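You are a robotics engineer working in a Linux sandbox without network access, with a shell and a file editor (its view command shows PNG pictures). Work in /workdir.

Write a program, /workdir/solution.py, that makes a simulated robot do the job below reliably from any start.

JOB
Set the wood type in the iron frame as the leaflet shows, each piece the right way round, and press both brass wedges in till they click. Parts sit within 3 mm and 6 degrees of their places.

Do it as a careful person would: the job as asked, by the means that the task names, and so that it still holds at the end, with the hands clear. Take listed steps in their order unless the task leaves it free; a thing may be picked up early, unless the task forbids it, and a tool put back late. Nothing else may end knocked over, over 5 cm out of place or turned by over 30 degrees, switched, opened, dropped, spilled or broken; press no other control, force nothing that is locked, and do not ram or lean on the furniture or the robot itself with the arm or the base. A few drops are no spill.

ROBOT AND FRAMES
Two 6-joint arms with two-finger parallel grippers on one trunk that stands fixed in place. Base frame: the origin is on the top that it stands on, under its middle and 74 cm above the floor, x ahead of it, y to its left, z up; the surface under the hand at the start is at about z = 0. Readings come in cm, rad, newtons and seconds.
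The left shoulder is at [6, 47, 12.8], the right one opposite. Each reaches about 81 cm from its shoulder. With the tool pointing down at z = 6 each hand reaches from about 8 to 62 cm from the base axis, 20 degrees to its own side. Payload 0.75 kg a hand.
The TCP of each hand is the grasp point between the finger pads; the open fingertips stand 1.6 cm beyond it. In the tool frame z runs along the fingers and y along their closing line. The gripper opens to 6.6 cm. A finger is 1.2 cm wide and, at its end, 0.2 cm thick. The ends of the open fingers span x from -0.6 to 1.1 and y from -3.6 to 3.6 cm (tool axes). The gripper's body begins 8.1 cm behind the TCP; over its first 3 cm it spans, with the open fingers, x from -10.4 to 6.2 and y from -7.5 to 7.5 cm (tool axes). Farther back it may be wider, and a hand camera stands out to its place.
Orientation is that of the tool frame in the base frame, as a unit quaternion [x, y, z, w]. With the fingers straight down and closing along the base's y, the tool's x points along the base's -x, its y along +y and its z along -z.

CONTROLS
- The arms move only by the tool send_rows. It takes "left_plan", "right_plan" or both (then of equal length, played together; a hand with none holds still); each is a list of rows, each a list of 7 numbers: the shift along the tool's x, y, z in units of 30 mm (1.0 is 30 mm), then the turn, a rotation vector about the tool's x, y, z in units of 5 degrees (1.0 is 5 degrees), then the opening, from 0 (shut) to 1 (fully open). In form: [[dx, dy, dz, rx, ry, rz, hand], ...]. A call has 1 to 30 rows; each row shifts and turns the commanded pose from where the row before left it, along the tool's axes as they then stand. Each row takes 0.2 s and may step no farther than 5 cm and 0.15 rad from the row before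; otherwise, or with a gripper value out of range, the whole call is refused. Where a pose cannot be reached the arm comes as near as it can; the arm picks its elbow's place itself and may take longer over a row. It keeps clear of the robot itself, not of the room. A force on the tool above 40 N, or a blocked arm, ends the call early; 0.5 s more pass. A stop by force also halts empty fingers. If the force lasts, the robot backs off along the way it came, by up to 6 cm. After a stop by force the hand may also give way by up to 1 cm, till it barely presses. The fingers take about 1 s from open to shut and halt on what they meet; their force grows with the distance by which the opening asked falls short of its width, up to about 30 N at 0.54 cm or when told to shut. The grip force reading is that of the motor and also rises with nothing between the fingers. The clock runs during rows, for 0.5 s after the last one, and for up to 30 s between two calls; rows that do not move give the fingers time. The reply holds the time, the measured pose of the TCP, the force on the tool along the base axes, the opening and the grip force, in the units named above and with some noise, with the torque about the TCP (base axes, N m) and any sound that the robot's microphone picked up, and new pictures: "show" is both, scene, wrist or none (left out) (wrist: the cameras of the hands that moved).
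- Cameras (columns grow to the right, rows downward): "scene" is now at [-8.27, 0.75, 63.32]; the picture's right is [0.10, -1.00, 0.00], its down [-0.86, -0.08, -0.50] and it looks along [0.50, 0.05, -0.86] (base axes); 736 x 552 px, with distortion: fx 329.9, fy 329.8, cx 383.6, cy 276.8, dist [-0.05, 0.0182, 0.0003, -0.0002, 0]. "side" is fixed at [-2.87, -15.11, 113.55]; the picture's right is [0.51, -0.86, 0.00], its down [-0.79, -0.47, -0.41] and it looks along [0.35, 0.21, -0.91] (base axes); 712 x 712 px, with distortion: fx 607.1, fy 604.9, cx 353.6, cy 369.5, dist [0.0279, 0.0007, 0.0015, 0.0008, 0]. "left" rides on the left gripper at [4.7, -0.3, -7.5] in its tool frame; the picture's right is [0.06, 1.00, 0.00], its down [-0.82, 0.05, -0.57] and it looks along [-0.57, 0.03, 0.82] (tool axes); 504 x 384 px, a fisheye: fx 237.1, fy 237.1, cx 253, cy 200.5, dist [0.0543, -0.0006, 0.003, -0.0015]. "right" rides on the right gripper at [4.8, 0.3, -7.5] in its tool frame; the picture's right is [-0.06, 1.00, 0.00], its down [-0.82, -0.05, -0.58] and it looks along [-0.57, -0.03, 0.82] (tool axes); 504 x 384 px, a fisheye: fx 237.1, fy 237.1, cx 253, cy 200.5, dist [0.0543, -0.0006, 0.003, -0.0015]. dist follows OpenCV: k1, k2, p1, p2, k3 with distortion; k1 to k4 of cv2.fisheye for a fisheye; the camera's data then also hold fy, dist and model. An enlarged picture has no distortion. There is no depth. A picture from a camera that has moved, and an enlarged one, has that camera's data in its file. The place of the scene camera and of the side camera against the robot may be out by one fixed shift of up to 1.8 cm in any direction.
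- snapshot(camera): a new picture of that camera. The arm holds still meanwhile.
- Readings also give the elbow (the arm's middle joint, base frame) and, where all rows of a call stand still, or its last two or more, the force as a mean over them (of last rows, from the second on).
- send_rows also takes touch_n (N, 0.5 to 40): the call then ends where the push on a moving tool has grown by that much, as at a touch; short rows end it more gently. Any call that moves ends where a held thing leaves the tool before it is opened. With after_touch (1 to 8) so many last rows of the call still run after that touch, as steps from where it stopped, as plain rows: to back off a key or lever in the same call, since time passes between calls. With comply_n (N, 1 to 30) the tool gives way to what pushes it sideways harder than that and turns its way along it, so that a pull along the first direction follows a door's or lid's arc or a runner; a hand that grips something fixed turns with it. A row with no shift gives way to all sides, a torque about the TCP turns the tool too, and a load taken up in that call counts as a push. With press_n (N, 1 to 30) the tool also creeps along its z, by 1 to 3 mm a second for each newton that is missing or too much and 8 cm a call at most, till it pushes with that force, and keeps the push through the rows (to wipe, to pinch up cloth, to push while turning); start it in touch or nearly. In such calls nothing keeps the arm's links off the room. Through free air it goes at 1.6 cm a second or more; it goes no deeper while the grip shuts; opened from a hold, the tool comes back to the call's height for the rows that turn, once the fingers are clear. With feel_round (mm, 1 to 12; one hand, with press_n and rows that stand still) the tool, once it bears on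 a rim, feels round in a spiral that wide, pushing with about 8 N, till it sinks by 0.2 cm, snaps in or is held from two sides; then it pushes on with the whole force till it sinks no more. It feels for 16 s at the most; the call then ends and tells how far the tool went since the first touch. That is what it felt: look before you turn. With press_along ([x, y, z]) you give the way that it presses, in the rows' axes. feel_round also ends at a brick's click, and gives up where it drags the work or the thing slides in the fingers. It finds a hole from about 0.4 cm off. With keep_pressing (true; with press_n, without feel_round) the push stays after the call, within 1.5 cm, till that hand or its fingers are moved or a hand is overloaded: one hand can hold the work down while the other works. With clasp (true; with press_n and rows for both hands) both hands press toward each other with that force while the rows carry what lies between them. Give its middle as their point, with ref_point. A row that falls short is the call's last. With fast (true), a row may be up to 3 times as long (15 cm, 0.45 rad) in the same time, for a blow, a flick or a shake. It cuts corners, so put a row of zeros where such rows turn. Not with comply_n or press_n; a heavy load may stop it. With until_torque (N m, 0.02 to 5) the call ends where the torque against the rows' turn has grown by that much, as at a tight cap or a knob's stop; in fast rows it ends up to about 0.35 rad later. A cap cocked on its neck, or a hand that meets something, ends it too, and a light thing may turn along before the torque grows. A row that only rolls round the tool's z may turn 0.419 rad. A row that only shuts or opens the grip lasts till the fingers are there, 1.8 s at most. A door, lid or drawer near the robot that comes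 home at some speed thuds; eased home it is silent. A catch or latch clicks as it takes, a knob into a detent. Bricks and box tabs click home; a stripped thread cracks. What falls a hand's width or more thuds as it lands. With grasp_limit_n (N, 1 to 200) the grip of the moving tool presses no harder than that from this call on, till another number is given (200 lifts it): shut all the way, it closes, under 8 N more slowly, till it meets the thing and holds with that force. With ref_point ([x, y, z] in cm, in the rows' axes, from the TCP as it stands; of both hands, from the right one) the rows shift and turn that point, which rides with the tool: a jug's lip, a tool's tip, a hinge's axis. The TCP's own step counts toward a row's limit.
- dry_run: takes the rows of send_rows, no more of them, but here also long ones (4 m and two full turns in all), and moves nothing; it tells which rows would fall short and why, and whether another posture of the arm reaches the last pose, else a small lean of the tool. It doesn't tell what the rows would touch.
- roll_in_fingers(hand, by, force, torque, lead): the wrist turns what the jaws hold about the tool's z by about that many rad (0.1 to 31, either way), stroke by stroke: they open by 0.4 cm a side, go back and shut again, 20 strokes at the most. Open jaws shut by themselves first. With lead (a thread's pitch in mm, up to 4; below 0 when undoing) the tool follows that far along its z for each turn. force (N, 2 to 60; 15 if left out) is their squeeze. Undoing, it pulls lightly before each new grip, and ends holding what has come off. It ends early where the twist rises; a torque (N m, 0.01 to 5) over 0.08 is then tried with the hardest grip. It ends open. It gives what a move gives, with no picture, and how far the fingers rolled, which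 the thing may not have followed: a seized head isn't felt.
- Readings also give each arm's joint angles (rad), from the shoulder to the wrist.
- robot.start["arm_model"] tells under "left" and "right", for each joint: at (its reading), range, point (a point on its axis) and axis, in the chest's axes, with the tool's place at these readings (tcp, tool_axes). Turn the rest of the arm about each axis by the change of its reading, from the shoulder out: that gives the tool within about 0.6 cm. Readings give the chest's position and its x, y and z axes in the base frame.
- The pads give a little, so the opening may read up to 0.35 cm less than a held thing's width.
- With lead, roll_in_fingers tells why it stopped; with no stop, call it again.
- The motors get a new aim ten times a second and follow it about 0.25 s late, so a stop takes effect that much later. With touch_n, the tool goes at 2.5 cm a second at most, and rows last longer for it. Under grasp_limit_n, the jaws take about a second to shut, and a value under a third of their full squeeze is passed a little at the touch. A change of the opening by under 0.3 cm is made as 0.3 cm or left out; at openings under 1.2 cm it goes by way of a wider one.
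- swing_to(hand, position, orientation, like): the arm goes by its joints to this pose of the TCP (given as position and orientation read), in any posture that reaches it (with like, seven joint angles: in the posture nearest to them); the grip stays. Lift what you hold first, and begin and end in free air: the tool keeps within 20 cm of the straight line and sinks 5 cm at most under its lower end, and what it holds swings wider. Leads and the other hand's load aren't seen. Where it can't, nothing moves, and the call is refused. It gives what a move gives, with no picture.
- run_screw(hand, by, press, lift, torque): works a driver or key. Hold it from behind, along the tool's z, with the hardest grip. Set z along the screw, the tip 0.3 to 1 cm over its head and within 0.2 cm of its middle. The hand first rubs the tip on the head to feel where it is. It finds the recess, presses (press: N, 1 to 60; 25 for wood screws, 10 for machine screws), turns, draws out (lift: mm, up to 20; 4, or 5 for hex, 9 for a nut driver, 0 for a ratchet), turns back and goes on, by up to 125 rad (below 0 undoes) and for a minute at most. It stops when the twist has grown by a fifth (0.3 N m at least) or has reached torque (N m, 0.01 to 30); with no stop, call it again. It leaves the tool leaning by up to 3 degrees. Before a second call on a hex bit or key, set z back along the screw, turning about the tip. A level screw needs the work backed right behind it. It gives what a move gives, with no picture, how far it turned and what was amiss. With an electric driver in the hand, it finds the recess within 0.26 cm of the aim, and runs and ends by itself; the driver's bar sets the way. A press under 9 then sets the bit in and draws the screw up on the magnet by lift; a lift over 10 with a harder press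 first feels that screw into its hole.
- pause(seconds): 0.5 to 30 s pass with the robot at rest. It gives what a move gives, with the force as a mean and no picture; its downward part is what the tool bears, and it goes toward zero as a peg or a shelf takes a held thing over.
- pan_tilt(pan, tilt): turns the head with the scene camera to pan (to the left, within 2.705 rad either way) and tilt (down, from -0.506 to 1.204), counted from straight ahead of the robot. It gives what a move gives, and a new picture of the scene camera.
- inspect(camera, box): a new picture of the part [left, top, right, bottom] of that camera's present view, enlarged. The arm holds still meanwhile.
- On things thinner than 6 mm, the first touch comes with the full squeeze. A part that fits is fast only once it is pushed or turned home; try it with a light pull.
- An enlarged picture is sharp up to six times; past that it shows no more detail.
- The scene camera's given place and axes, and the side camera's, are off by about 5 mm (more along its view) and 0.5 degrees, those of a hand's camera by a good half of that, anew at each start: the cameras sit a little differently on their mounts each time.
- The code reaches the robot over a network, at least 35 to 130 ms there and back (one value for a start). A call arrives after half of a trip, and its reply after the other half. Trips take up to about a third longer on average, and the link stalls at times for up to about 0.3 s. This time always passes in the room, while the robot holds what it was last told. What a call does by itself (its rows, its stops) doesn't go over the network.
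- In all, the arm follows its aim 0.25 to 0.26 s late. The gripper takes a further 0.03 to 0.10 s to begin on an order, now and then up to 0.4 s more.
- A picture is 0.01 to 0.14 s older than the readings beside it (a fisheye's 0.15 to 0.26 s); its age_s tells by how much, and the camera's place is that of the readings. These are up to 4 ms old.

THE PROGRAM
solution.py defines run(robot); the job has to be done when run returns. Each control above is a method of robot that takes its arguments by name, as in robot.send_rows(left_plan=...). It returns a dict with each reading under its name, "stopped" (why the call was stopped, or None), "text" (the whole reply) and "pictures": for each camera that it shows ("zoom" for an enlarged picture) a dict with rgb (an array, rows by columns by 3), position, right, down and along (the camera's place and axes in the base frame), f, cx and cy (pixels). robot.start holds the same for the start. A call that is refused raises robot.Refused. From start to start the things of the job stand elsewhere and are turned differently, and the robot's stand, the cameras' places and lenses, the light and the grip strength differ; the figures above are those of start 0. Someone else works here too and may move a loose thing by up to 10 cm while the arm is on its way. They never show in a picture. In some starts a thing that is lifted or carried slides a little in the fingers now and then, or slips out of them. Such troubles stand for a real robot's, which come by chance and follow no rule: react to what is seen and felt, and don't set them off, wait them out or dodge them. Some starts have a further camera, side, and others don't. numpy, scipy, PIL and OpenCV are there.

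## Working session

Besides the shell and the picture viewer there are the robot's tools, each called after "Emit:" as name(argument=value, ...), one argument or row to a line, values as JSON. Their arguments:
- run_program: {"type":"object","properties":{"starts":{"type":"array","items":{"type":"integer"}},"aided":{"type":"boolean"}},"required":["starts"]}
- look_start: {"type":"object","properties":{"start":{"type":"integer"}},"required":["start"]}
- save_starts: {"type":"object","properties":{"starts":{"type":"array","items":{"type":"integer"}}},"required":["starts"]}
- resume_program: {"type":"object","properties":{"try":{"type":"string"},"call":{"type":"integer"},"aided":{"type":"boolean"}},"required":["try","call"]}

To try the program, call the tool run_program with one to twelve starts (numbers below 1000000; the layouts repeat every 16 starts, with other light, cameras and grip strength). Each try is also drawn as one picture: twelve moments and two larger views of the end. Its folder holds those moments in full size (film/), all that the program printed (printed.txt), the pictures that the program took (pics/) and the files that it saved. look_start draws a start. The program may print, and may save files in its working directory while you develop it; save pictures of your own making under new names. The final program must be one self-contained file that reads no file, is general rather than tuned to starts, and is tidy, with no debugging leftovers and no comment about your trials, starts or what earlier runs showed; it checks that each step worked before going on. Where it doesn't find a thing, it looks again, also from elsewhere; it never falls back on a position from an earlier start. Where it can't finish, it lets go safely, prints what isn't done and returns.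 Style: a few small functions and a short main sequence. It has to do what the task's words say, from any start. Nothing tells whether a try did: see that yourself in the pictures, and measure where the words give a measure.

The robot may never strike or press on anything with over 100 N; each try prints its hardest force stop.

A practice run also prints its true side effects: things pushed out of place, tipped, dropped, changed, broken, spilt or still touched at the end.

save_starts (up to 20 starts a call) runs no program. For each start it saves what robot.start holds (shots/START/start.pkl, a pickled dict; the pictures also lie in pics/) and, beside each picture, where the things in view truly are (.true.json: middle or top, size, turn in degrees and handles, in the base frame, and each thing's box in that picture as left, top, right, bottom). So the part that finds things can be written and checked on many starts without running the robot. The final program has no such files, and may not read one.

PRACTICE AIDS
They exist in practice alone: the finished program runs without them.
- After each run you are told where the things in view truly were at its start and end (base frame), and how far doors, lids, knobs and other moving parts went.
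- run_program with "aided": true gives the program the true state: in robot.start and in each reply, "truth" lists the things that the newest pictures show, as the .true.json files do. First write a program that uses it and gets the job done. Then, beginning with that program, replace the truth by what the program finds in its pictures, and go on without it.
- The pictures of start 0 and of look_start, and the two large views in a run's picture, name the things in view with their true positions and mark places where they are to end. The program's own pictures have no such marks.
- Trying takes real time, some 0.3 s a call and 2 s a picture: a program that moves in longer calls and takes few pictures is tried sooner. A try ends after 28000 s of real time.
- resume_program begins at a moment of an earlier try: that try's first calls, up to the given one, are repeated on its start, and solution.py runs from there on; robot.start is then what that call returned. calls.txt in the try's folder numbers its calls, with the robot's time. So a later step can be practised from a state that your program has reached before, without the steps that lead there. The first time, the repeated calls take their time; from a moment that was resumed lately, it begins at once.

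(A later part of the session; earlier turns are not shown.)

View /workdir/pics/a.png

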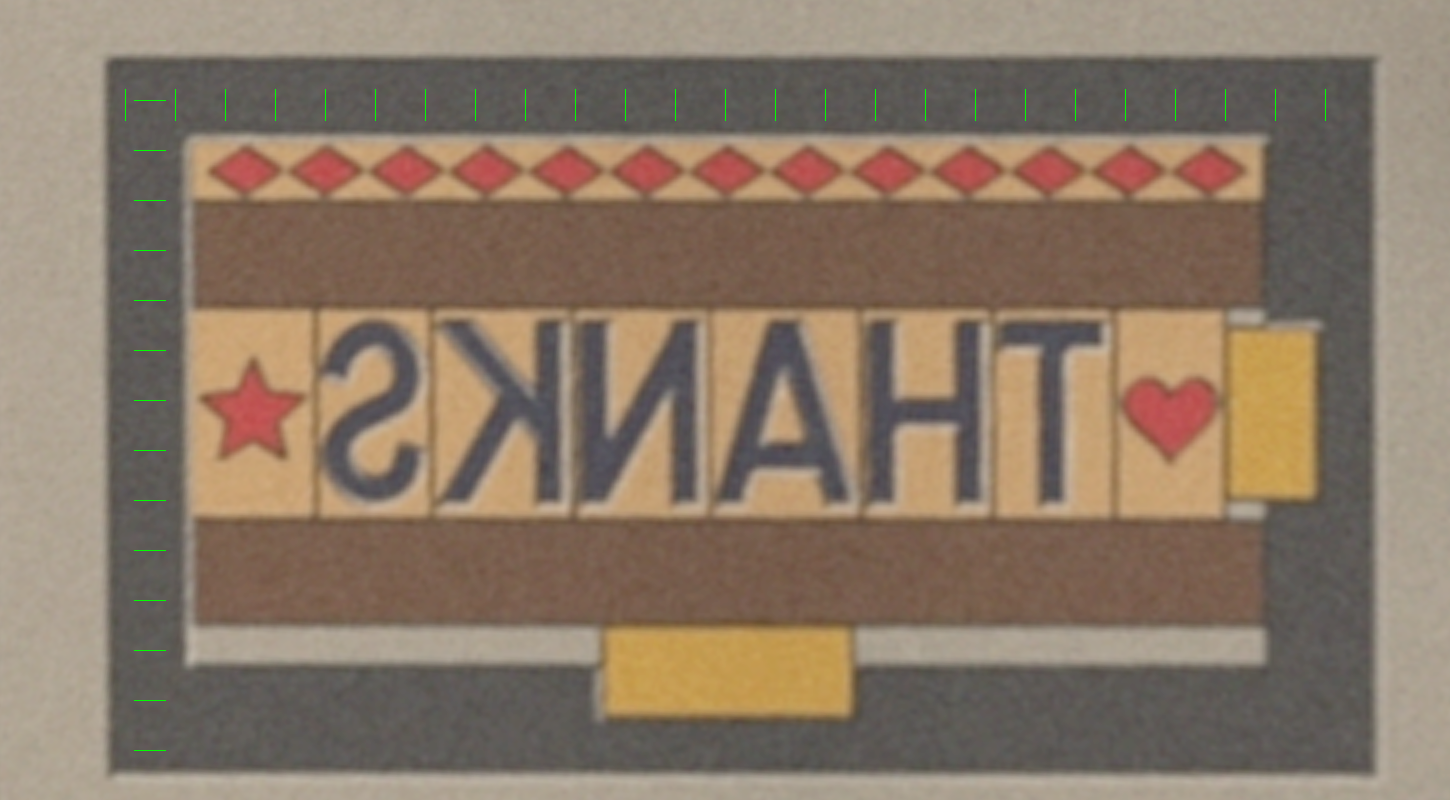

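```bash
cd /workdir; ls; cat src/0_head.py src/a_geometry.py src/b_vision.py
```

```text
dev
pics
runs
shots
solution.py
src
start0
from itertools import combinations, product

import cv2
import numpy as np
from scipy.optimize import least_squares
from scipy.spatial import ConvexHull
from scipy.spatial.transform import Rotation

TABLE, STONE, IRON, WOOD, DARK_WOOD, BLUE_INK, RED_INK, BRASS, UNKNOWN = range(9)
COLOURS = np.array([(105, 135, 148), (190, 185, 178), (58, 58, 60), (175, 135, 85), (100, 66, 46),
                    (52, 50, 75), (190, 52, 55), (150, 110, 25), (45, 45, 45)], float)
# ---------------------------------------------------------------- poses and solids

def rot(axis, angle):
    return Rotation.from_euler(axis, angle).as_matrix()


def pose(position=(0, 0, 0), turn=np.eye(3)):
    T = np.eye(4)
    T[:3, :3], T[:3, 3] = turn, position
    return T


def flat(x, y, z, yaw=0.0):
    return pose((x, y, z), rot('z', yaw))


def inv(T):
    return pose(-T[:3, :3].T @ T[:3, 3], T[:3, :3].T)


def apply(T, points):
    return np.asarray(points, float) @ T[:3, :3].T + T[:3, 3]


def twist(v):
    """The pose of a shift (cm) and a rotation vector (rad)."""
    return pose(v[:3], Rotation.from_rotvec(v[3:]).as_matrix())


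def untwist(T):
    return np.r_[T[:3, 3], Rotation.from_matrix(T[:3, :3]).as_rotvec()]


def yaw_of(T):
    return np.arctan2(T[1, 0], T[0, 0])


def wrap(angle, period=2 * np.pi):
    return (angle + period / 2) % period - period / 2


def unit(v):
    return v / np.maximum(np.linalg.norm(v, axis=-1, keepdims=True), 1e-9)


class Solid:
    """A convex solid of one material: its corners, face planes and edges."""

    def __init__(self, corners, material):
        self.corners, self.material = np.array(corners, float), material
        planes = np.unique(ConvexHull(self.corners).equations.round(6), axis=0)
        self.normals, self.offsets = planes[:, :3], planes[:, 3]
        on = np.abs(self.corners @ self.normals.T + self.offsets) < 1e-4
        self.edges = [(self.corners[i], self.corners[j]) for i, j in combinations(range(len(on)), 2)
                      if (on[i] & on[j]).sum() >= 2]

    def hit(self, origin, rays):
        """How far each ray goes till it enters (inf if it misses), and through which face."""
        speed = rays @ self.normals.T
        t = -(self.normals @ origin + self.offsets) / np.where(np.abs(speed) < 1e-12, 1e-12, speed)
        entries = np.where(speed < 0, t, -np.inf)
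        enter, leave = entries.max(1), np.where(speed >= 0, t, np.inf).min(1)
        return np.where((enter < leave) & (enter > 0), enter, np.inf), entries.argmax(1)


def prism(outline, z0, z1, material):
    return Solid([(x, y, z) for z in (z0, z1) for x, y in outline], material)


def box(x0, x1, y0, y1, z0, z1, material):
    return prism([(x0, y0), (x1, y0), (x1, y1), (x0, y1)], z0, z1, material)


class Shape:
    """A rigid thing made of convex solids, with points spread along their edges."""

    def __init__(self, solids, spacing=0.25):
        self.solids = solids
        self.corners = np.vstack([s.corners for s in solids])
        points, tangents = [], []
        for a, b in (edge for s in solids for edge in s.edges):
            n = int(round(np.linalg.norm(b - a) / spacing))
            points += [a + (b - a) * (i + 0.5) / n for i in range(n)]
            tangents += [unit(b - a)] * n
        self.points, self.tangents = np.array(points), np.array(tangents)
        self.middle = (self.corners.min(0) + self.corners.max(0)) / 2
        self.radius = np.linalg.norm(self.corners - self.middle, axis=1).max()


def cast(bodies, rays):
    """For unit rays from the origin: depth, material and face normal of the first (shape, pose) hit."""
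    depth, material, normal = np.full(len(rays), np.inf), np.full(len(rays), TABLE), np.zeros((len(rays), 3))
    for shape, T in bodies:
        middle = apply(T, shape.middle)
        near = np.flatnonzero(middle @ middle - (rays @ middle) ** 2 <= shape.radius ** 2)
        origin, local = inv(T)[:3, 3], rays[near] @ T[:3, :3]
        for solid in shape.solids if len(near) else ():
            t, face = solid.hit(origin, local)
            first = t < depth[near]
            k = near[first]
            depth[k], material[k], normal[k] = t[first], solid.material, solid.normals[face[first]] @ T[:3, :3].T
    return depth, material, normal
# ---------------------------------------------------------------- pictures and edge fits

def tone(rgb):
    """Colours on a scale on which a colour cast or a shadow only adds a constant."""
    return np.log(np.asarray(rgb, np.float32) + 12)


class View:
    """A picture with its lens; `pose` is the camera's place as the robot reports it."""

    def __init__(self, picture):
        self.rgb = picture['rgb']
        self.tones = cv2.GaussianBlur(tone(self.rgb), (0, 0), 0.7)
        axes = np.column_stack([picture['right'], picture['down'], picture['along']])
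        self.pose = pose(picture['position'], Rotation.from_matrix(axes).as_matrix())
        self.focal = np.array([picture['f'], picture.get('fy', picture['f'])])
        self.centre = np.array([picture['cx'], picture['cy']]) + PIXEL_ORIGIN
        self.fisheye = picture.get('model') == 'fisheye'
        self.dist = np.array(picture.get('dist', np.zeros(5)), float)
        self.size = np.array(self.rgb.shape[1::-1])

    def project(self, points):
        """Pixels of points given in the camera's axes."""
        xy, z, k = points[..., :2], points[..., 2:], self.dist
        if self.fisheye:
            a = np.minimum(np.arctan2(np.linalg.norm(xy, axis=-1, keepdims=True), z), 1.7)
            xy = unit(xy) * a * np.polyval([k[3], k[2], k[1], k[0], 1], a * a)
        else:
            xy = xy / np.maximum(z, 1e-3)
            r2 = (xy * xy).sum(-1, keepdims=True)
            p = np.array([k[3], k[2]])
            xy = xy * (np.polyval([k[4], k[1], k[0], 1], np.minimum(r2, 4)) + 2 * (xy @ p)[..., None]) + r2 * p
        return xy * self.focal + self.centre

    def rays(self, pixels):
        """Unit rays, in the camera's axes, through pixels."""
        K = np.array([[self.focal[0], 0, self.centre[0]], [0, self.focal[1], self.centre[1]], [0, 0, 1]])
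        undistort = cv2.fisheye.undistortPoints if self.fisheye else cv2.undistortPoints
        xy = undistort(np.array(pixels, float).reshape(-1, 1, 2), K, self.dist).reshape(-1, 2)
        return unit(np.c_[xy, np.ones(len(xy))])

    def shows(self, pixels, margin=3):
        inside = ((pixels > margin) & (pixels < self.size - 1 - margin)).all(-1)
        if self.fisheye:
            inside &= np.linalg.norm((pixels - self.centre) / self.focal, axis=-1) < FISHEYE_RIM
        return inside

    def sample(self, pixels, image=None):
        """The tones at a 2-d array of pixels."""
        pixels = np.clip(pixels, -1e4, 1e4).astype(np.float32)
        return cv2.remap(self.tones if image is None else image, pixels[..., 0], pixels[..., 1],
                         cv2.INTER_LINEAR, borderMode=cv2.BORDER_REPLICATE)


class Edges:
    """The edge points of a shape at pose T (camera axes) that a view should show, with the colour step at each."""

    def __init__(self, view, shape, T, others=(), gap=2.0, creases=False):
        bodies = [(shape, T), *others]
        points = apply(T, shape.points)
        pixels = view.project(points)
        along = view.project(points + 0.01 * shape.tangents @ T[:3, :3].T) - pixels
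        keep = np.flatnonzero(view.shows(pixels) & (points[:, 2] > 0.5))
        distance = np.linalg.norm(points[keep], axis=1)
        keep = keep[cast(bodies, unit(points[keep]))[0] > distance - 0.02]
        rays = unit(points[keep])
        across = unit(np.cross(rays, shape.tangents[keep] @ T[:3, :3].T)) * gap / view.focal[0]
        normals = unit(along[keep] @ np.array([[0, 1], [-1, 0]]))
        normals *= np.sign(((view.project(rays + across) - pixels[keep]) * normals).sum(1))[:, None]
        (_, before, face0), (_, after, face1) = cast(bodies, unit(rays - across)), cast(bodies, unit(rays + across))
        crease = (before == after) & ((face0 * face1).sum(1) < 0.97) & (before != TABLE) & creases
        good = ((before != after) | crease) & (before != UNKNOWN) & (after != UNKNOWN)
        step = tone(COLOURS)[after] - tone(COLOURS)[before]
        step = np.where(crease[:, None], 1.0, step - 0.5 * step.mean(1, keepdims=True))
        self.index = keep[good]
        self.view, self.points, self.pixels = view, shape.points[keep[good]], pixels[keep[good]]
        self.normals, self.steps, self.creases = normals[good], unit(step[good]), crease[good]

    def slopes(self, reach, pixels=None):
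        """The slope of the expected colour step at each whole pixel along each point's normal."""
        pixels = self.pixels if pixels is None else pixels
        line = pixels[:, None] + np.arange(-reach - 1, reach + 2)[:, None] * self.normals[:, None]
        side = (self.normals @ np.array([[0, 1], [-1, 0]]))[:, None]
        tones = sum(self.view.sample(line + k * side) for k in (-1.2, 0, 1.2)) / 3
        slope = np.einsum('nkc,nc->nk', tones[:, 2:] - tones[:, :-2], self.steps) / 2
        return np.where(self.creases[:, None], np.abs(slope), slope)

    def find(self, reach):
        """The offset of the likeliest edge within reach of each point, and how much to trust it."""
        slope = self.slopes(reach + 4)
        soft = np.maximum(slope[:, :-6] + slope[:, 6:], 0) / 2  # a shadow's edge slopes as much beside its middle
        slope = slope[:, 3:-3]
        left, mid, right = slope[:, :-2], slope[:, 1:-1], slope[:, 2:]
        offsets = np.arange(-reach, reach + 1)
        merit = np.where((mid >= left) & (mid > right), mid - soft[:, 1:-1], 0) / (1 + (offsets / reach) ** 2)
        n, k = np.arange(len(merit)), merit.argmax(1)
        bend = np.minimum(left[n, k] - 2 * mid[n, k] + right[n, k], -1e-9)
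        fraction = np.clip(0.5 * (left[n, k] - right[n, k]) / bend, -0.5, 0.5)
        return offsets[k] + fraction, np.clip((merit[n, k] - 0.012) / 0.04, 0, 1)

    def scores(self, poses, blur):
        """For each pose of the shape, how well the blurred picture slopes across its edges."""
        image = cv2.GaussianBlur(self.view.tones, (0, 0), blur)
        pick = slice(None, None, 1 + len(self.points) // 250)
        pixels = self.view.project(np.einsum('kij,nj->kni', poses[:, :3, :3], self.points[pick]) + poses[:, None, :3, 3])
        half = self.normals[pick] * blur
        step = self.view.sample(pixels + half, image) - self.view.sample(pixels - half, image)
        step = np.clip(np.einsum('knc,nc->kn', step, self.steps[pick]), -0.1, 0.35)
        return (step * self.view.shows(pixels)).mean(1)


class Fit:
    """A shape's pose in the camera's axes, refined from T on its edges.

    `spread` is how far the pose may be off T (cm and rad, in the shape's axes); `share` is the part of the
    edge points that were found where the pose puts them."""

    def __init__(self, view, shape, T, spread, others=(), reaches=(10, 6, 4, 2, 2)):
        prior, start = np.diag(1 / np.asarray(spread, float) ** 2), T
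        self.share, self.count, self.information = 0.0, 0, np.zeros((6, 6))
        for reach in reaches:
            edges = Edges(view, shape, T, others, creases=reach <= 4)
            if len(edges.points) < 12:
                self.share, self.count = 0.0, 0
                break
            offsets, trust = edges.find(reach)
            trust = trust * np.where(edges.creases, 0.4, 1.0)
            J = np.column_stack([((view.project(apply(T @ twist(d), edges.points)) - edges.pixels)
                                  * edges.normals).sum(1) for d in np.eye(6) * 1e-4]) / 1e-4
            so_far, step = untwist(inv(start) @ T), np.zeros(6)
            for scale in np.geomspace(reach, max(0.7, reach / 5), 8):
                weights = trust / (1 + ((J @ step - offsets) / scale) ** 2) ** 2
                self.information = J.T @ (J * weights[:, None])
                step = np.linalg.solve(self.information + prior, J.T @ (weights * offsets) - prior @ so_far)
            T = T @ twist(step)
            found = (np.abs(J @ step - offsets) < 1.0) & (trust > 0.2)
            self.count = int(found[~edges.creases].sum())
            self.share = self.count / max(1, (~edges.creases).sum())
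        self.pose = T


def search(view, shape, T, angle, spread, others=(), tries=3):
    """Fit a shape when the camera may point up to `angle` (rad) off."""
    edges = Edges(view, shape, T, others)
    if len(edges.points) < 12:
        return Fit(view, shape, T, spread, others, reaches=())
    blur = max(2.0, angle * view.focal[0] / 12)
    grid = np.linspace(-angle, angle, 17)
    turns = np.array(list(product(grid, grid, np.linspace(-angle, angle, 5) * 0.5)))
    poses = np.tile(np.eye(4), (len(turns), 1, 1))
    poses[:, :3, :3] = Rotation.from_rotvec(turns).as_matrix()
    poses = poses @ T
    scores, fits = edges.scores(poses, blur), []
    for _ in range(tries):
        best = scores.argmax()
        fits.append(Fit(view, shape, poses[best], spread, others, reaches=(int(4 * blur), 8, 6, 4, 2, 2)))
        if fits[-1].share > 0.75:
            break
        scores[np.abs(turns - turns[best]).max(1) < angle / 3] = -1
    return max(fits, key=lambda fit: fit.count)
```

```bash
cd /workdir; for f in dev/lib.py dev/util.py dev/probe_base.py dev/geo1.py dev/geo5.py dev/fing2.py dev/arm1.py dev/arm2.py; do echo "#### $f"; cat $f; done
```

```text
#### dev/lib.py
import glob,os
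PIXEL_ORIGIN=0.0
FISHEYE_RIM=1.15
for _f in sorted(glob.glob('/workdir/src/*.py')): exec(compile(open(_f).read(),_f,'exec'))
from util import *
def draw(view,edges,img=None,found=None,scale=1):
    img=cv2.resize(view.rgb,None,fx=scale,fy=scale,interpolation=cv2.INTER_CUBIC) if img is None else img
    for i,p in enumerate(edges.pixels):
        c=(255,0,255) if edges.creases[i] else (0,255,0)
        q=((p+.5)*scale-.5)
        cv2.circle(img,tuple((q*16).astype(int)),12,c,-1,cv2.LINE_AA,4)
    return img
#### dev/util.py
import json, numpy as np, cv2, glob, pickle
from PIL import Image
def load(path):
    d=json.load(open(path.replace('.png','.json')))
    for k in ('position','right','down','along','dist'):
        if k in d: d[k]=np.array(d[k],float)
    d['rgb']=np.array(Image.open(path).convert('RGB'))
    return d
def save(a,name='pics/a.png'): Image.fromarray(np.clip(a,0,255).astype(np.uint8)).save('/workdir/'+name)
def grid(ims,nc,scale=1):
    h=max(i.shape[0] for i in ims); w=max(i.shape[1] for i in ims)
    nr=(len(ims)+nc-1)//nc
    o=np.zeros((nr*h,nc*w,3),np.uint8)
    for k,i in enumerate(ims):
        if i.ndim==2: i=np.dstack([i]*3)
        o[k//nc*h:k//nc*h+i.shape[0],k%nc*w:k%nc*w+i.shape[1]]=np.clip(i,0,255)
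    if scale!=1: o=cv2.resize(o,None,fx=scale,fy=scale,interpolation=cv2.INTER_AREA if scale<1 else cv2.INTER_CUBIC)
    return o
def load_run(run):
    """list of (name,kw,reply) with rgb filled in"""
    log=pickle.load(open(run+'/log.pkl','rb'))
    fs={}
    for f in sorted(glob.glob(run+'/pics/*.png')): fs.setdefault(f.split('_')[-1][:-4],[]).append(f)
    for n,kw,d in log:
        for c,p in d['pictures'].items():
            f=fs[c].pop(0); p['file']=f; p['rgb']=np.array(Image.open(f).convert('RGB'))
    return log
#### dev/probe_base.py
import numpy as np, pickle
from scipy.spatial.transform import Rotation as Rot
DOWN=np.diag([-1.,1,-1])
def rz(a): return Rot.from_euler('z',a,degrees=True).as_matrix()
def ry(a): return Rot.from_euler('y',a,degrees=True).as_matrix()
def rx(a): return Rot.from_euler('x',a,degrees=True).as_matrix()
def rows_to(p0,R0,p1,R1,g,step=3.0):
    rv=Rot.from_matrix(R0.T@R1).as_rotvec()
    n=int(max(1,np.ceil(np.linalg.norm(p1-p0)/step),np.ceil(np.linalg.norm(rv)/0.12)))
    rows=[];R=R0.copy()
    for i in range(n):
        d=R.T@(p1-p0)/n
        rows.append([*(d/3),*(np.degrees(rv/n)/5),g])
        R=R@Rot.from_rotvec(rv/n).as_matrix()
    return rows
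class Log:
    def __init__(s,robot):
        s.r=robot; s.log=[]; s.last=robot.start; s.add('start',{},robot.start)
        s.g={'left':1,'right':1}
    def add(s,name,kw,r):
        d={k:v for k,v in r.items() if k!='pictures'}
        d['pictures']={c:{k:v for k,v in p.items() if k!='rgb'} for c,p in r.get('pictures',{}).items()}
        s.log.append((name,kw,d))
        if 'left_position' in r: s.last=r
    def __getattr__(s,name):
        def f(tag=None,**kw):
            r=getattr(s.r,name)(**kw); s.add(name,dict(kw,tag=tag),r); return r
        return f
    def pose(s,h):
        return np.array(s.last[h+'_position']),Rot.from_quat(s.last[h+'_orientation']).as_matrix()
    def go(s,h,p,R,g=None,step=3.0,**kw):
        if g is not None: s.g[h]=g
        rows=rows_to(*s.pose(h),np.array(p,float),R,s.g[h],step)
        kw.setdefault('show','none')
        for i in range(0,len(rows),30):
            r=s.send_rows(**{h+'_plan':rows[i:i+30]},**kw)
        q,Q=s.pose(h)
        print(h,'aim',np.round(p,2),'err',np.round(q-p,2),np.round(np.degrees(Rot.from_matrix(Q@R.T).as_rotvec()),2),'F',r[h+'_force'],r['stopped'])
        return r
    def save(s):
        pickle.dump(s.log,open('log.pkl','wb'))

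SIGN={'left':np.array([-1,1,1,-1,1,-1.]),'right':np.ones(6)}
SH={'left':np.array([6,47,12.8]),'right':np.array([6,-47,12.8])}
UP=np.hypot(5.955,30); BEND=np.arctan2(5.955,30); FORE=30.; HAND=19.97
def Rz(a): return np.array([[np.cos(a),-np.sin(a),0],[np.sin(a),np.cos(a),0],[0,0,1]])
def Ry(a): return np.array([[np.cos(a),0,np.sin(a)],[0,1,0],[-np.sin(a),0,np.cos(a)]])
def fk(h,t):
    A=Rz(t[0]); F=A@Ry(t[1]+t[2]); R=F@Rz(t[3])@Ry(t[4])@Rz(t[5])
    return SH[h]+UP*(A@Ry(t[1]+BEND))[:,2]+FORE*F[:,2]+HAND*R[:,2],R
def ik(h,p,R):
    w=p-HAND*R[:,2]-SH[h]; r=np.hypot(w[0],w[1]); d=np.linalg.norm(w)
    c=(d*d-UP*UP-FORE*FORE)/(2*UP*FORE)
    if abs(c)>1: return None
    e=np.arccos(c); a=np.arctan2(r,w[2])-np.arctan2(FORE*np.sin(e),UP+FORE*c)
    t0=np.arctan2(w[1],w[0]); M=(Rz(t0)@Ry(a+e)).T@R
    return np.array([t0,a-BEND,e+BEND,np.arctan2(M[1,2],M[0,2]),np.arccos(M[2,2]),np.arctan2(M[2,1],-M[2,0])])
def joints(r,h): return np.array(r[h+'_joint angles'])[[0,1,3,4,5,6]]*SIGN[h]
def row(p0,R0,p1,R1,g):
    return [*(R0.T@(p1-p0)/3),*(np.degrees(Rot.from_matrix(R0.T@R1).as_rotvec())/5),g]
def proj(p,P):
    d=np.array(P)-p['position']; x=np.array([d@p['right'],d@p['down']])/(d@p['along'])
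    r2=x@x; k=p.get('dist',[0]*5)
    if p.get('model')=='fisheye':
        r=np.sqrt(r2); t=np.arctan(r); x=x/r*t*(1+k[0]*t**2+k[1]*t**4+k[2]*t**6+k[3]*t**8)
    else: x=x*(1+k[0]*r2+k[1]*r2*r2)
    return p['cx']+p['f']*x[0],p['cy']+p['f']*x[1]

class Mover:
    def __init__(s,L,h):
        s.L=L;s.h=h;s.g=1; p,R=L.pose(h)
        L.swing_to(hand=h,position=list(p),orientation=list(Rot.from_matrix(R).as_quat())); s.t=ik(h,p,R)
    def go(s,p,R,g=None,tag=None,look=True,**kw):
        if g is not None: s.g=g
        t=ik(s.h,np.array(p,float),R)
        if t is None or abs(t[5])>3.0 or t[4]>2.15 or t[1]>1.2: print('skip',p); return False
        pa,Ra=fk(s.h,s.t)
        n=int(max(2,np.abs(t-s.t).max()/0.08,np.linalg.norm(pa-p)/2.5))+1
        P=[fk(s.h,s.t+(t-s.t)*i/n) for i in range(n+1)]
        rows=[row(*P[i],*P[i+1],s.g) for i in range(n)]+[[0]*6+[s.g]]*(6 if g is not None else 1)
        for i in range(0,len(rows),30):
            r=s.L.send_rows(**{s.h+'_plan':rows[i:i+30]},show='none',**kw)
            if r['stopped']: print('STOP',r['stopped'])
        s.t=t
        if look: r=s.L.snapshot(camera=s.h,tag=dict(tag=tag,cmd=t))
        return r
#### dev/geo1.py
from lib import *
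run='/workdir/runs/004_start0/'
log=pickle.load(open(run+'log.pkl','rb'))
truth=log[0][2]['truth'][:13]
fs=sorted(glob.glob(run+'pics/*zoom.png'))
V=[View(load(f)) for f in fs]
g0=dict(iw=21.7,id=10.4,wl=1.7,wf=1.7,wr=2.8,wn=2.8,hf=1.6,hp=1.8,n0=-2.6,n1=2.6,nd=1.05,r0=-2.0,r1=1.6,rd=1.05,pl=2,pr=2,pf=2,pn=2,hb=2.15)
def frame(g):
    a,b=g['iw']/2,g['id']/2; h=g['hf']; L,R,F,N=-a-g['wl'],a+g['wr'],b+g['wf'],-b-g['wn']
    return Shape([box(L,R,b,F,0,h,IRON),box(L,-a,N,F,0,h,IRON),box(L,R,N,-b-g['nd'],0,h,IRON),box(a+g['rd'],R,N,F,0,h,IRON),
      box(L,g['n0'],N,-b,0,h,IRON),box(g['n1'],R,N,-b,0,h,IRON),box(a,R,N,g['r0'],0,h,IRON),box(a,R,g['r1'],F,0,h,IRON),
      box(L-g['pl'],R+g['pr'],N-g['pn'],F+g['pf'],-g['hp'],0,STONE)],0.37)
if __name__=='__main__':
    F=flat(36,6.1,1.8,np.radians(-91))
    ims=[]
    for v in (V[13],V[27]):
        e=Edges(v,frame(g0),inv(v.pose)@F); ims.append(draw(v,e))
    save(grid(ims,2))
#### dev/geo5.py
from arm1 import *
from bundle import bundle
def bar(x0,x1,y0,y1): return [(x0,y0),(x1,y0),(x1,y1),(x0,y1)]
def mir(o,a,b): return [(a*x,b*y) for x,y in o]
So=[(-1,.73),(-.8,1.42),(-.47,1.73),(0,1.85),(.47,1.73),(.82,1.4),(1,.8),(.82,.22),(.57,-.06),(.13,-.27)]
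Si=[(-.5,.57),(-.33,1.07),(-.19,1.2),(0,1.25),(.2,1.19),(.35,1.02),(.41,.78),(.3,.5),(.17,.41),(-.13,.27)]
Sq=[[So[i],So[i+1],Si[i+1],Si[i]] for i in range(9)]
pol=lambda r,a:(r*np.sin(np.radians(a)),r*np.cos(np.radians(a)))
Al=[(-.33,1.85),(.27,1.85),(-.82,-1.85),(-1.35,-1.85),(-1.35,-1.55)]
Hl=[(0,.4),(.1,.57),(.32,.7),(.6,.7),(.85,.55),(.95,.25),(.8,-.1),(0,-.93)]
GL={'star':[[(0,0),pol(.53,a-36),pol(1.16,a),pol(.53,a+36)] for a in range(0,360,72)],
's':Sq+[mir(q,-1,-1) for q in Sq],
'k':[bar(.66,1.25,-1.85,1.85),[(-1.26,1.85),(-.6,1.85),(.66,.37),(.66,-.57),(-1.26,1.75)],[(-.1,.33),(.32,-.19),(-.66,-1.85),(-1.26,-1.85),(-1.26,-1.72)]],
'n':[bar(-1.2,-.6,-1.85,1.85),bar(.6,1.2,-1.85,1.85),[(.6,1.67),(.6,.48),(-.6,-1.67),(-.6,-.48)]],
'a':[Al,mir(Al,-1,1),bar(-.7,.7,-1.17,-.58)],
'h':[bar(-1.15,-.56,-1.85,1.85),bar(.56,1.15,-1.85,1.85),bar(-.6,.6,-.3,.3)],
't':[bar(-1.05,1.05,1.26,1.85),bar(-.3,.3,-1.85,1.3)],'heart':[Hl,mir(Hl,-1,1)]}
names=list(GL)
from functools import lru_cache
@lru_cache(None)
def block(n,w,l,hb,ht): return Shape([box(-w/2,w/2,-l/2,l/2,0,hb,WOOD)]+[prism(o,hb,ht,RED_INK if len(n)>1 else BLUE_INK) for o in GL[n]],0.1313)
@lru_cache(None)
def wedge(L,W,H,ht,wb): return Shape([Solid([(x,s*y,z-H/2) for x in (-L/2,L/2) for s in (-1,1) for y,z in ((wb/2,0),(W/2,ht),(W/2,H))],BRASS)],0.1313)
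g=dict(l=4.2,hb=2.1,ht=2.33,W=1.8,H=2.2,tp=0.9,wb=0.9,L0=5.0,L1=3.4)
items=[]
logs=[load_run('/workdir/runs/'+r) for r in ('005_start0','005_start16','004_start0')]
truth={t['name']:t for t in logs[0][0][2]['truth']}
for n,t in zip(names,truth.values()): g['w'+n]=t['size'][0]
def shape(g,tag):
    if 'wedge' in tag: return wedge(g['L0' if 'long' in tag else 'L1'],g['W'],g['H'],g['tp'],g['wb'])
    n=tag.split()[1] if 'letter' in tag else tag.split()[0]
    return block(n,g['w'+n],g['l'],g['hb'],g['ht'])
for li,log in enumerate(logs):
  for n,kw,d in log:
    if n=='inspect' and ('block' in kw['tag'] or 'wedge' in kw['tag']):
        if li==1 and 'short' in kw['tag']: continue
        t=truth[kw['tag']]; v=View(d['pictures']['zoom']); s=shape(g,kw['tag']); P=flat(*t['centre'][:2],0,np.radians(t['yaw']))
        C=[P] if 'block' in kw['tag'] else [P@flat(0,0,0.9,np.radians(a+(90 if 'short' in kw['tag'] else 0)))@pose(turn=rot('x',np.pi/2)) for a in (0,180)]
        fs=[search(v,s,inv(v.pose)@P,0.12 if li<2 else 0.025,[2,2,2,.06,.06,.06]) for P in C]
        f=max(fs,key=lambda f:f.share)
        if 'wedge' in kw['tag']: print(li,kw['tag'],[round(x.share,2) for x in fs])
        if f.share>0.6: items.append((v,kw['tag'],f.pose))
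print(len(items))
for i in range(len(items)):
    for j in range(6): g[i,j]=0.
def build(g): return [(v,shape(g,tag),T@twist(np.array([g[i,j] for j in range(6)])),()) for i,(v,tag,T) in enumerate(items)]
def prior(g): return np.array([(g['L0']-5)/.001,(g['L1']-3.4)/.001]+[g[i,j]/(.5 if j<3 else .03) for i in range(len(items)) for j in range(6)])
bundle(g,list(g),build,prior,[6,4,4,3,2,2],creases=lambda i:True)
print({k:round(float(v),3) for k,v in g.items() if isinstance(k,str)})
it=build(g); ims=[]
for x in it[-10:]+it[8:13]:
    e=Edges(*x,creases=True); c=e.pixels.mean(0).astype(int); im=draw(x[0],e); im=np.pad(im,((150,150),(150,150),(0,0))); ims.append(im[c[1]:c[1]+300,c[0]:c[0]+300])
save(grid(ims,5))
#### dev/fing2.py
from fing1 import *
from bundle import bundle
NOM={}
for h,s in (('left',1),('right',-1)):
    A=np.array([[s*0.06,0.998,0],[-0.817,s*0.049,-0.574],[-0.573,s*0.035,0.819]]).T
    NOM[h]=pose([4.77,-s*0.29,-7.5],Rotation.from_matrix(A).as_matrix())
g=dict(tw=1.05,y0=0.,tt=0.15,bx0=-1.2,bx1=0.8,by0=0.2,by1=1.5)
ZT=1.4; XT=0.55; H=3.0
def fingers(g,w):
    S=[]
    for s in (-1,1):
        c=[(XT+x,s*(w/2+y),ZT) for x in (-g['tw']/2,g['tw']/2) for y in (g['y0'],g['y0']+g['tt'])]
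        c+=[(XT+x,s*(w/2+y),ZT-H) for x in (g['bx0'],g['bx1']) for y in (g['by0'],g['by1'])]
        S.append(Solid(c,IRON))
    sh=Shape(S,0.0731)
    k=sh.points[:,2]>ZT-H+0.3; sh.points=sh.points[k]; sh.tangents=sh.tangents[k]
    return sh
use=[i for i,d in enumerate(D) if d[2]>1]
keys=sorted({(d[0],d[1]) for d in D})
for k in keys:
    for j in range(6): g[k+(j,)]=0.
for i in use: g[('w',i)]=D[i][2]
def build(g):
    out=[]
    for i in use:
        run,h,w,v,z,T=D[i]
        M=twist(np.array([g[(run,h,j)] for j in range(6)]))@NOM[h]
        out.append((z,fingers(g,g[('w',i)]),inv(M),()))
    return out
def prior(g):
    return np.array([g[k+(j,)]/(0.3 if j<3 else 0.006) for k in keys for j in range(6)]+[(g[('w',i)]-D[i][2])/(0.03 if D[i][2]<6.5 else 0.002) for i in use])*2
cams=[k+(j,) for k in keys for j in range(3)]
bundle(g,cams,build,prior,[40,30,20])
bundle(g,list(g),build,prior,[20,14,10,6,4,3,2,2])
print({k:round(float(v),3) for k,v in g.items() if isinstance(k,str)})
for k in keys: print(k,np.round([g[k+(j,)] for j in range(6)],3))
print([(D[i][2],round(g[('w',i)],3)) for i in use])
it=build(g)
save(grid([draw(it[k][0],Edges(*it[k])) for k in (0,2,4,8,11,15)],3))
#### dev/arm1.py
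from lib import *
from geo1 import frame,g0
import time
def tool(d,h): return pose(d[h+'_position'],Rotation.from_quat(d[h+'_orientation']).as_matrix())
G=dict(g0,iw=21.6,id=10.5,wl=1.55,wf=1.6,wr=2.2,wn=2.2,hf=1.4,hp=2.0,n0=-2.6,n1=2.6,nd=1.03,r0=-1.97,r1=1.55,rd=1.03,pl=2.35,pr=1.76,pf=1.8,pn=1.8)
FR=frame(G); F=flat(35.35,5.06,2.0,-np.pi/2)
NOM={}
for h,s in (('left',1),('right',-1)):
    A=np.array([[s*0.06,0.998,0],[-0.817,s*0.049,-0.574],[-0.573,s*0.035,0.819]]).T
    NOM[h]=pose([4.77,-s*0.29,-7.5],Rotation.from_matrix(A).as_matrix())
MO={('005_start0','left'):[-0.171,-0.021,0.222],('005_start0','right'):[0.233,0.187,-0.228],('005_start16','left'):[0.004,0.181,-0.517],('005_start16','right'):[0.514,-0.309,-0.394]}
def occl(w):
    S=[]
    for s in (-1,1):
        ring=lambda x0,x1,y0,y1,z:[(x,s*(w/2+y),z) for x in (x0,x1) for y in (y0,y1)]
        S.append(Solid(ring(-.62,.62,-.1,.3,.05)+ring(-3.6,2.1,.65,4.0,-8),UNKNOWN))
        S.append(Solid(ring(-1,2.2,.85,4.4,-5.0)+ring(-3.6,2.6,.65,9,-8.5),UNKNOWN))
    return Shape(S,5)
if __name__=='__main__':
    out=[];ims=[]
    for run in ('005_start0','005_start16'):
        log=load_run('/workdir/runs/'+run)
        for i,(n,kw,d) in enumerate(log):
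            if n=='snapshot' and kw['tag']['tag'] in('frame','finger'):
                h=kw['camera']; r=log[i-1][2]; v=View(d['pictures'][h])
                M=pose(MO[run,h])@NOM[h]
                o=[(occl(r[h+'_width']),inv(M)@pose([.55,0,1.4]))]
                t0=time.time()
                f=search(v,FR,inv(v.pose)@F,0.14,[3,3,3,.2,.2,.2],o)
                true=F@inv(f.pose)@inv(M)@pose([0.05,0,-.2]); read=v.pose@inv(NOM[h])
                e=untwist(inv(read)@true)
                print(run[4:],h[0],read[:3,3].round(0),'%.2f %4d'%(f.share,f.count),(true[:3,3]-read[:3,3]).round(2),np.degrees(read[:3,:3]@e[3:]).round(1),'%.2f'%(time.time()-t0)) if len(out)%3==0 else None
                out.append(dict(run=run,h=h,read=read,true=true,share=f.share,count=f.count,q=r[h+'_joint angles'],cmd=kw['tag']['cmd'],file=d['pictures'][h]['file'],T=f.pose,o=o[0][1],w=r[h+'_width'],info=f.information))
                if len(out) in (1,2,28,30,32,40):
                    img=v.rgb.copy(); px=np.stack(np.meshgrid(np.arange(504),np.arange(384)),-1).reshape(-1,2)
                    m=cast(o,v.rays(px))[1].reshape(384,504)==UNKNOWN; img[m,0]+=50
                    ims.append(draw(v,Edges(v,FR,f.pose,o,creases=True),img))
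    pickle.dump(out,open('arm1.pkl','wb')); save(grid(ims,3))
    print(np.sort([o['share'] for o in out]).round(2)[:20])
#### dev/arm2.py
from arm1 import *
import probe_base as pb
O=pickle.load(open('arm1.pkl','rb'))
def levers(t):
    """gravity lever arms about shoulder, elbow, forearm roll, wrist pitch"""
    A=pb.Rz(t[0]); Fm=A@pb.Ry(t[1]+t[2]); W=Fm@pb.Rz(t[3]); R=W@pb.Ry(t[4])@pb.Rz(t[5])
    e=pb.UP*(A@pb.Ry(t[1]+pb.BEND))[:,2]; w=e+30*Fm[:,2]; c=w+8*R[:,2]
    g=np.array([0,0,-1.])
    tq=lambda p,o,ax:np.cross(p-o,g)@ax
    return np.array([0,(tq(c,0,A[:,1])*1+tq((e+w)/2,0,A[:,1])*0.8+tq(e/2,0,A[:,1])*.8)/100,(tq(c,e,A[:,1])+tq((e+w)/2,e,A[:,1])*.8)/40,tq(c,w,Fm[:,2])/8,tq(c,w,W[:,1])/8,0])
def model(h,read,x):
    t=pb.ik(h,read[:3,3],read[:3,:3])
    p,R=pb.fk(h,t+x[:6]+x[6:12]*levers(t))
    return twist(x[12:18])@pose(p,R)@twist(x[18:24])
def fitmodel(obs,sig,loss='cauchy'):
    def res(x):
        r=[]
        for o in obs:
            M=pose(MO[o['run'],o['h']])@NOM[o['h']]
            T=inv(model(o['h'],o['read'],x)@pose([-.05,0,.2])@M)@F
            d=untwist(inv(o['T'])@T)
            C=np.linalg.inv(o['info']*0.1+1e-3*np.eye(6)); 
            # add kinematic noise at the tool
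            X=inv(F)@o['true']; Ad=np.zeros((6,6)); Ad[:3,:3]=Ad[3:,3:]=X[:3,:3]; Ad[:3,3:]=np.cross(X[:3,3],X[:3,:3].T).T
            C=C+Ad@np.diag([.05]*3+[.003]*3)**2@Ad.T
            r.append(np.linalg.solve(np.linalg.cholesky(C),d))
        return np.r_[np.concatenate(r),x/sig]
    r=least_squares(res,np.zeros(24),loss=loss,f_scale=2,x_scale=sig); return r.x,r.fun[:-24].reshape(-1,6)
SIG=np.r_[[.05]*6,[.03]*6,[.3]*3,[.004]*3,[.1]*3,[.004]*3]
if __name__=='__main__':
  np.set_printoptions(linewidth=200,suppress=True)
  for key in MO:
    obs=[o for o in O if (o['run'],o['h'])==key]
    x,r=fitmodel([o for o in obs if o['share']>.78],SIG)
    for it in range(2):
      for o in obs:
        M=pose(MO[key])@NOM[key[1]]; T=inv(model(o['h'],o['read'],x)@pose([-.05,0,.2])@M)@F
        v=View(load(o['file'])); f=Fit(v,FR,T,[.5,.5,.5,.03,.03,.03],[(occl(o['w']),o['o'])],reaches=(4,3,2,2))
        o.update(T=f.pose,info=f.information,share=f.share,true=F@inv(f.pose)@inv(M)@pose([0.05,0,-.2]))
      x,r=fitmodel(obs,SIG)
    print(key,'off',np.degrees(x[:6]).round(2),'sag',np.degrees(x[6:12]).round(2),'base',x[12:15].round(2),np.degrees(x[15:18]).round(2),'hand',x[18:21].round(2),np.degrees(x[21:]).round(2))
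    E=[]
    for o in obs:
        P=model(o['h'],o['read'],x); E.append(np.r_[o['true'][:3,3]-P[:3,3],np.degrees(P[:3,:3]@untwist(inv(P)@o['true'])[3:])]); o['pred']=P
    E=np.array(E); print('  rms',np.sqrt((E**2).mean(0)).round(2),'med',np.median(np.abs(E),0).round(2),'share',np.round(np.percentile([o['share'] for o in obs],[0,10,50]),2),'chi',np.sqrt((r**2).mean()).round(2))
  pickle.dump(O,open('arm2.pkl','wb'))
```

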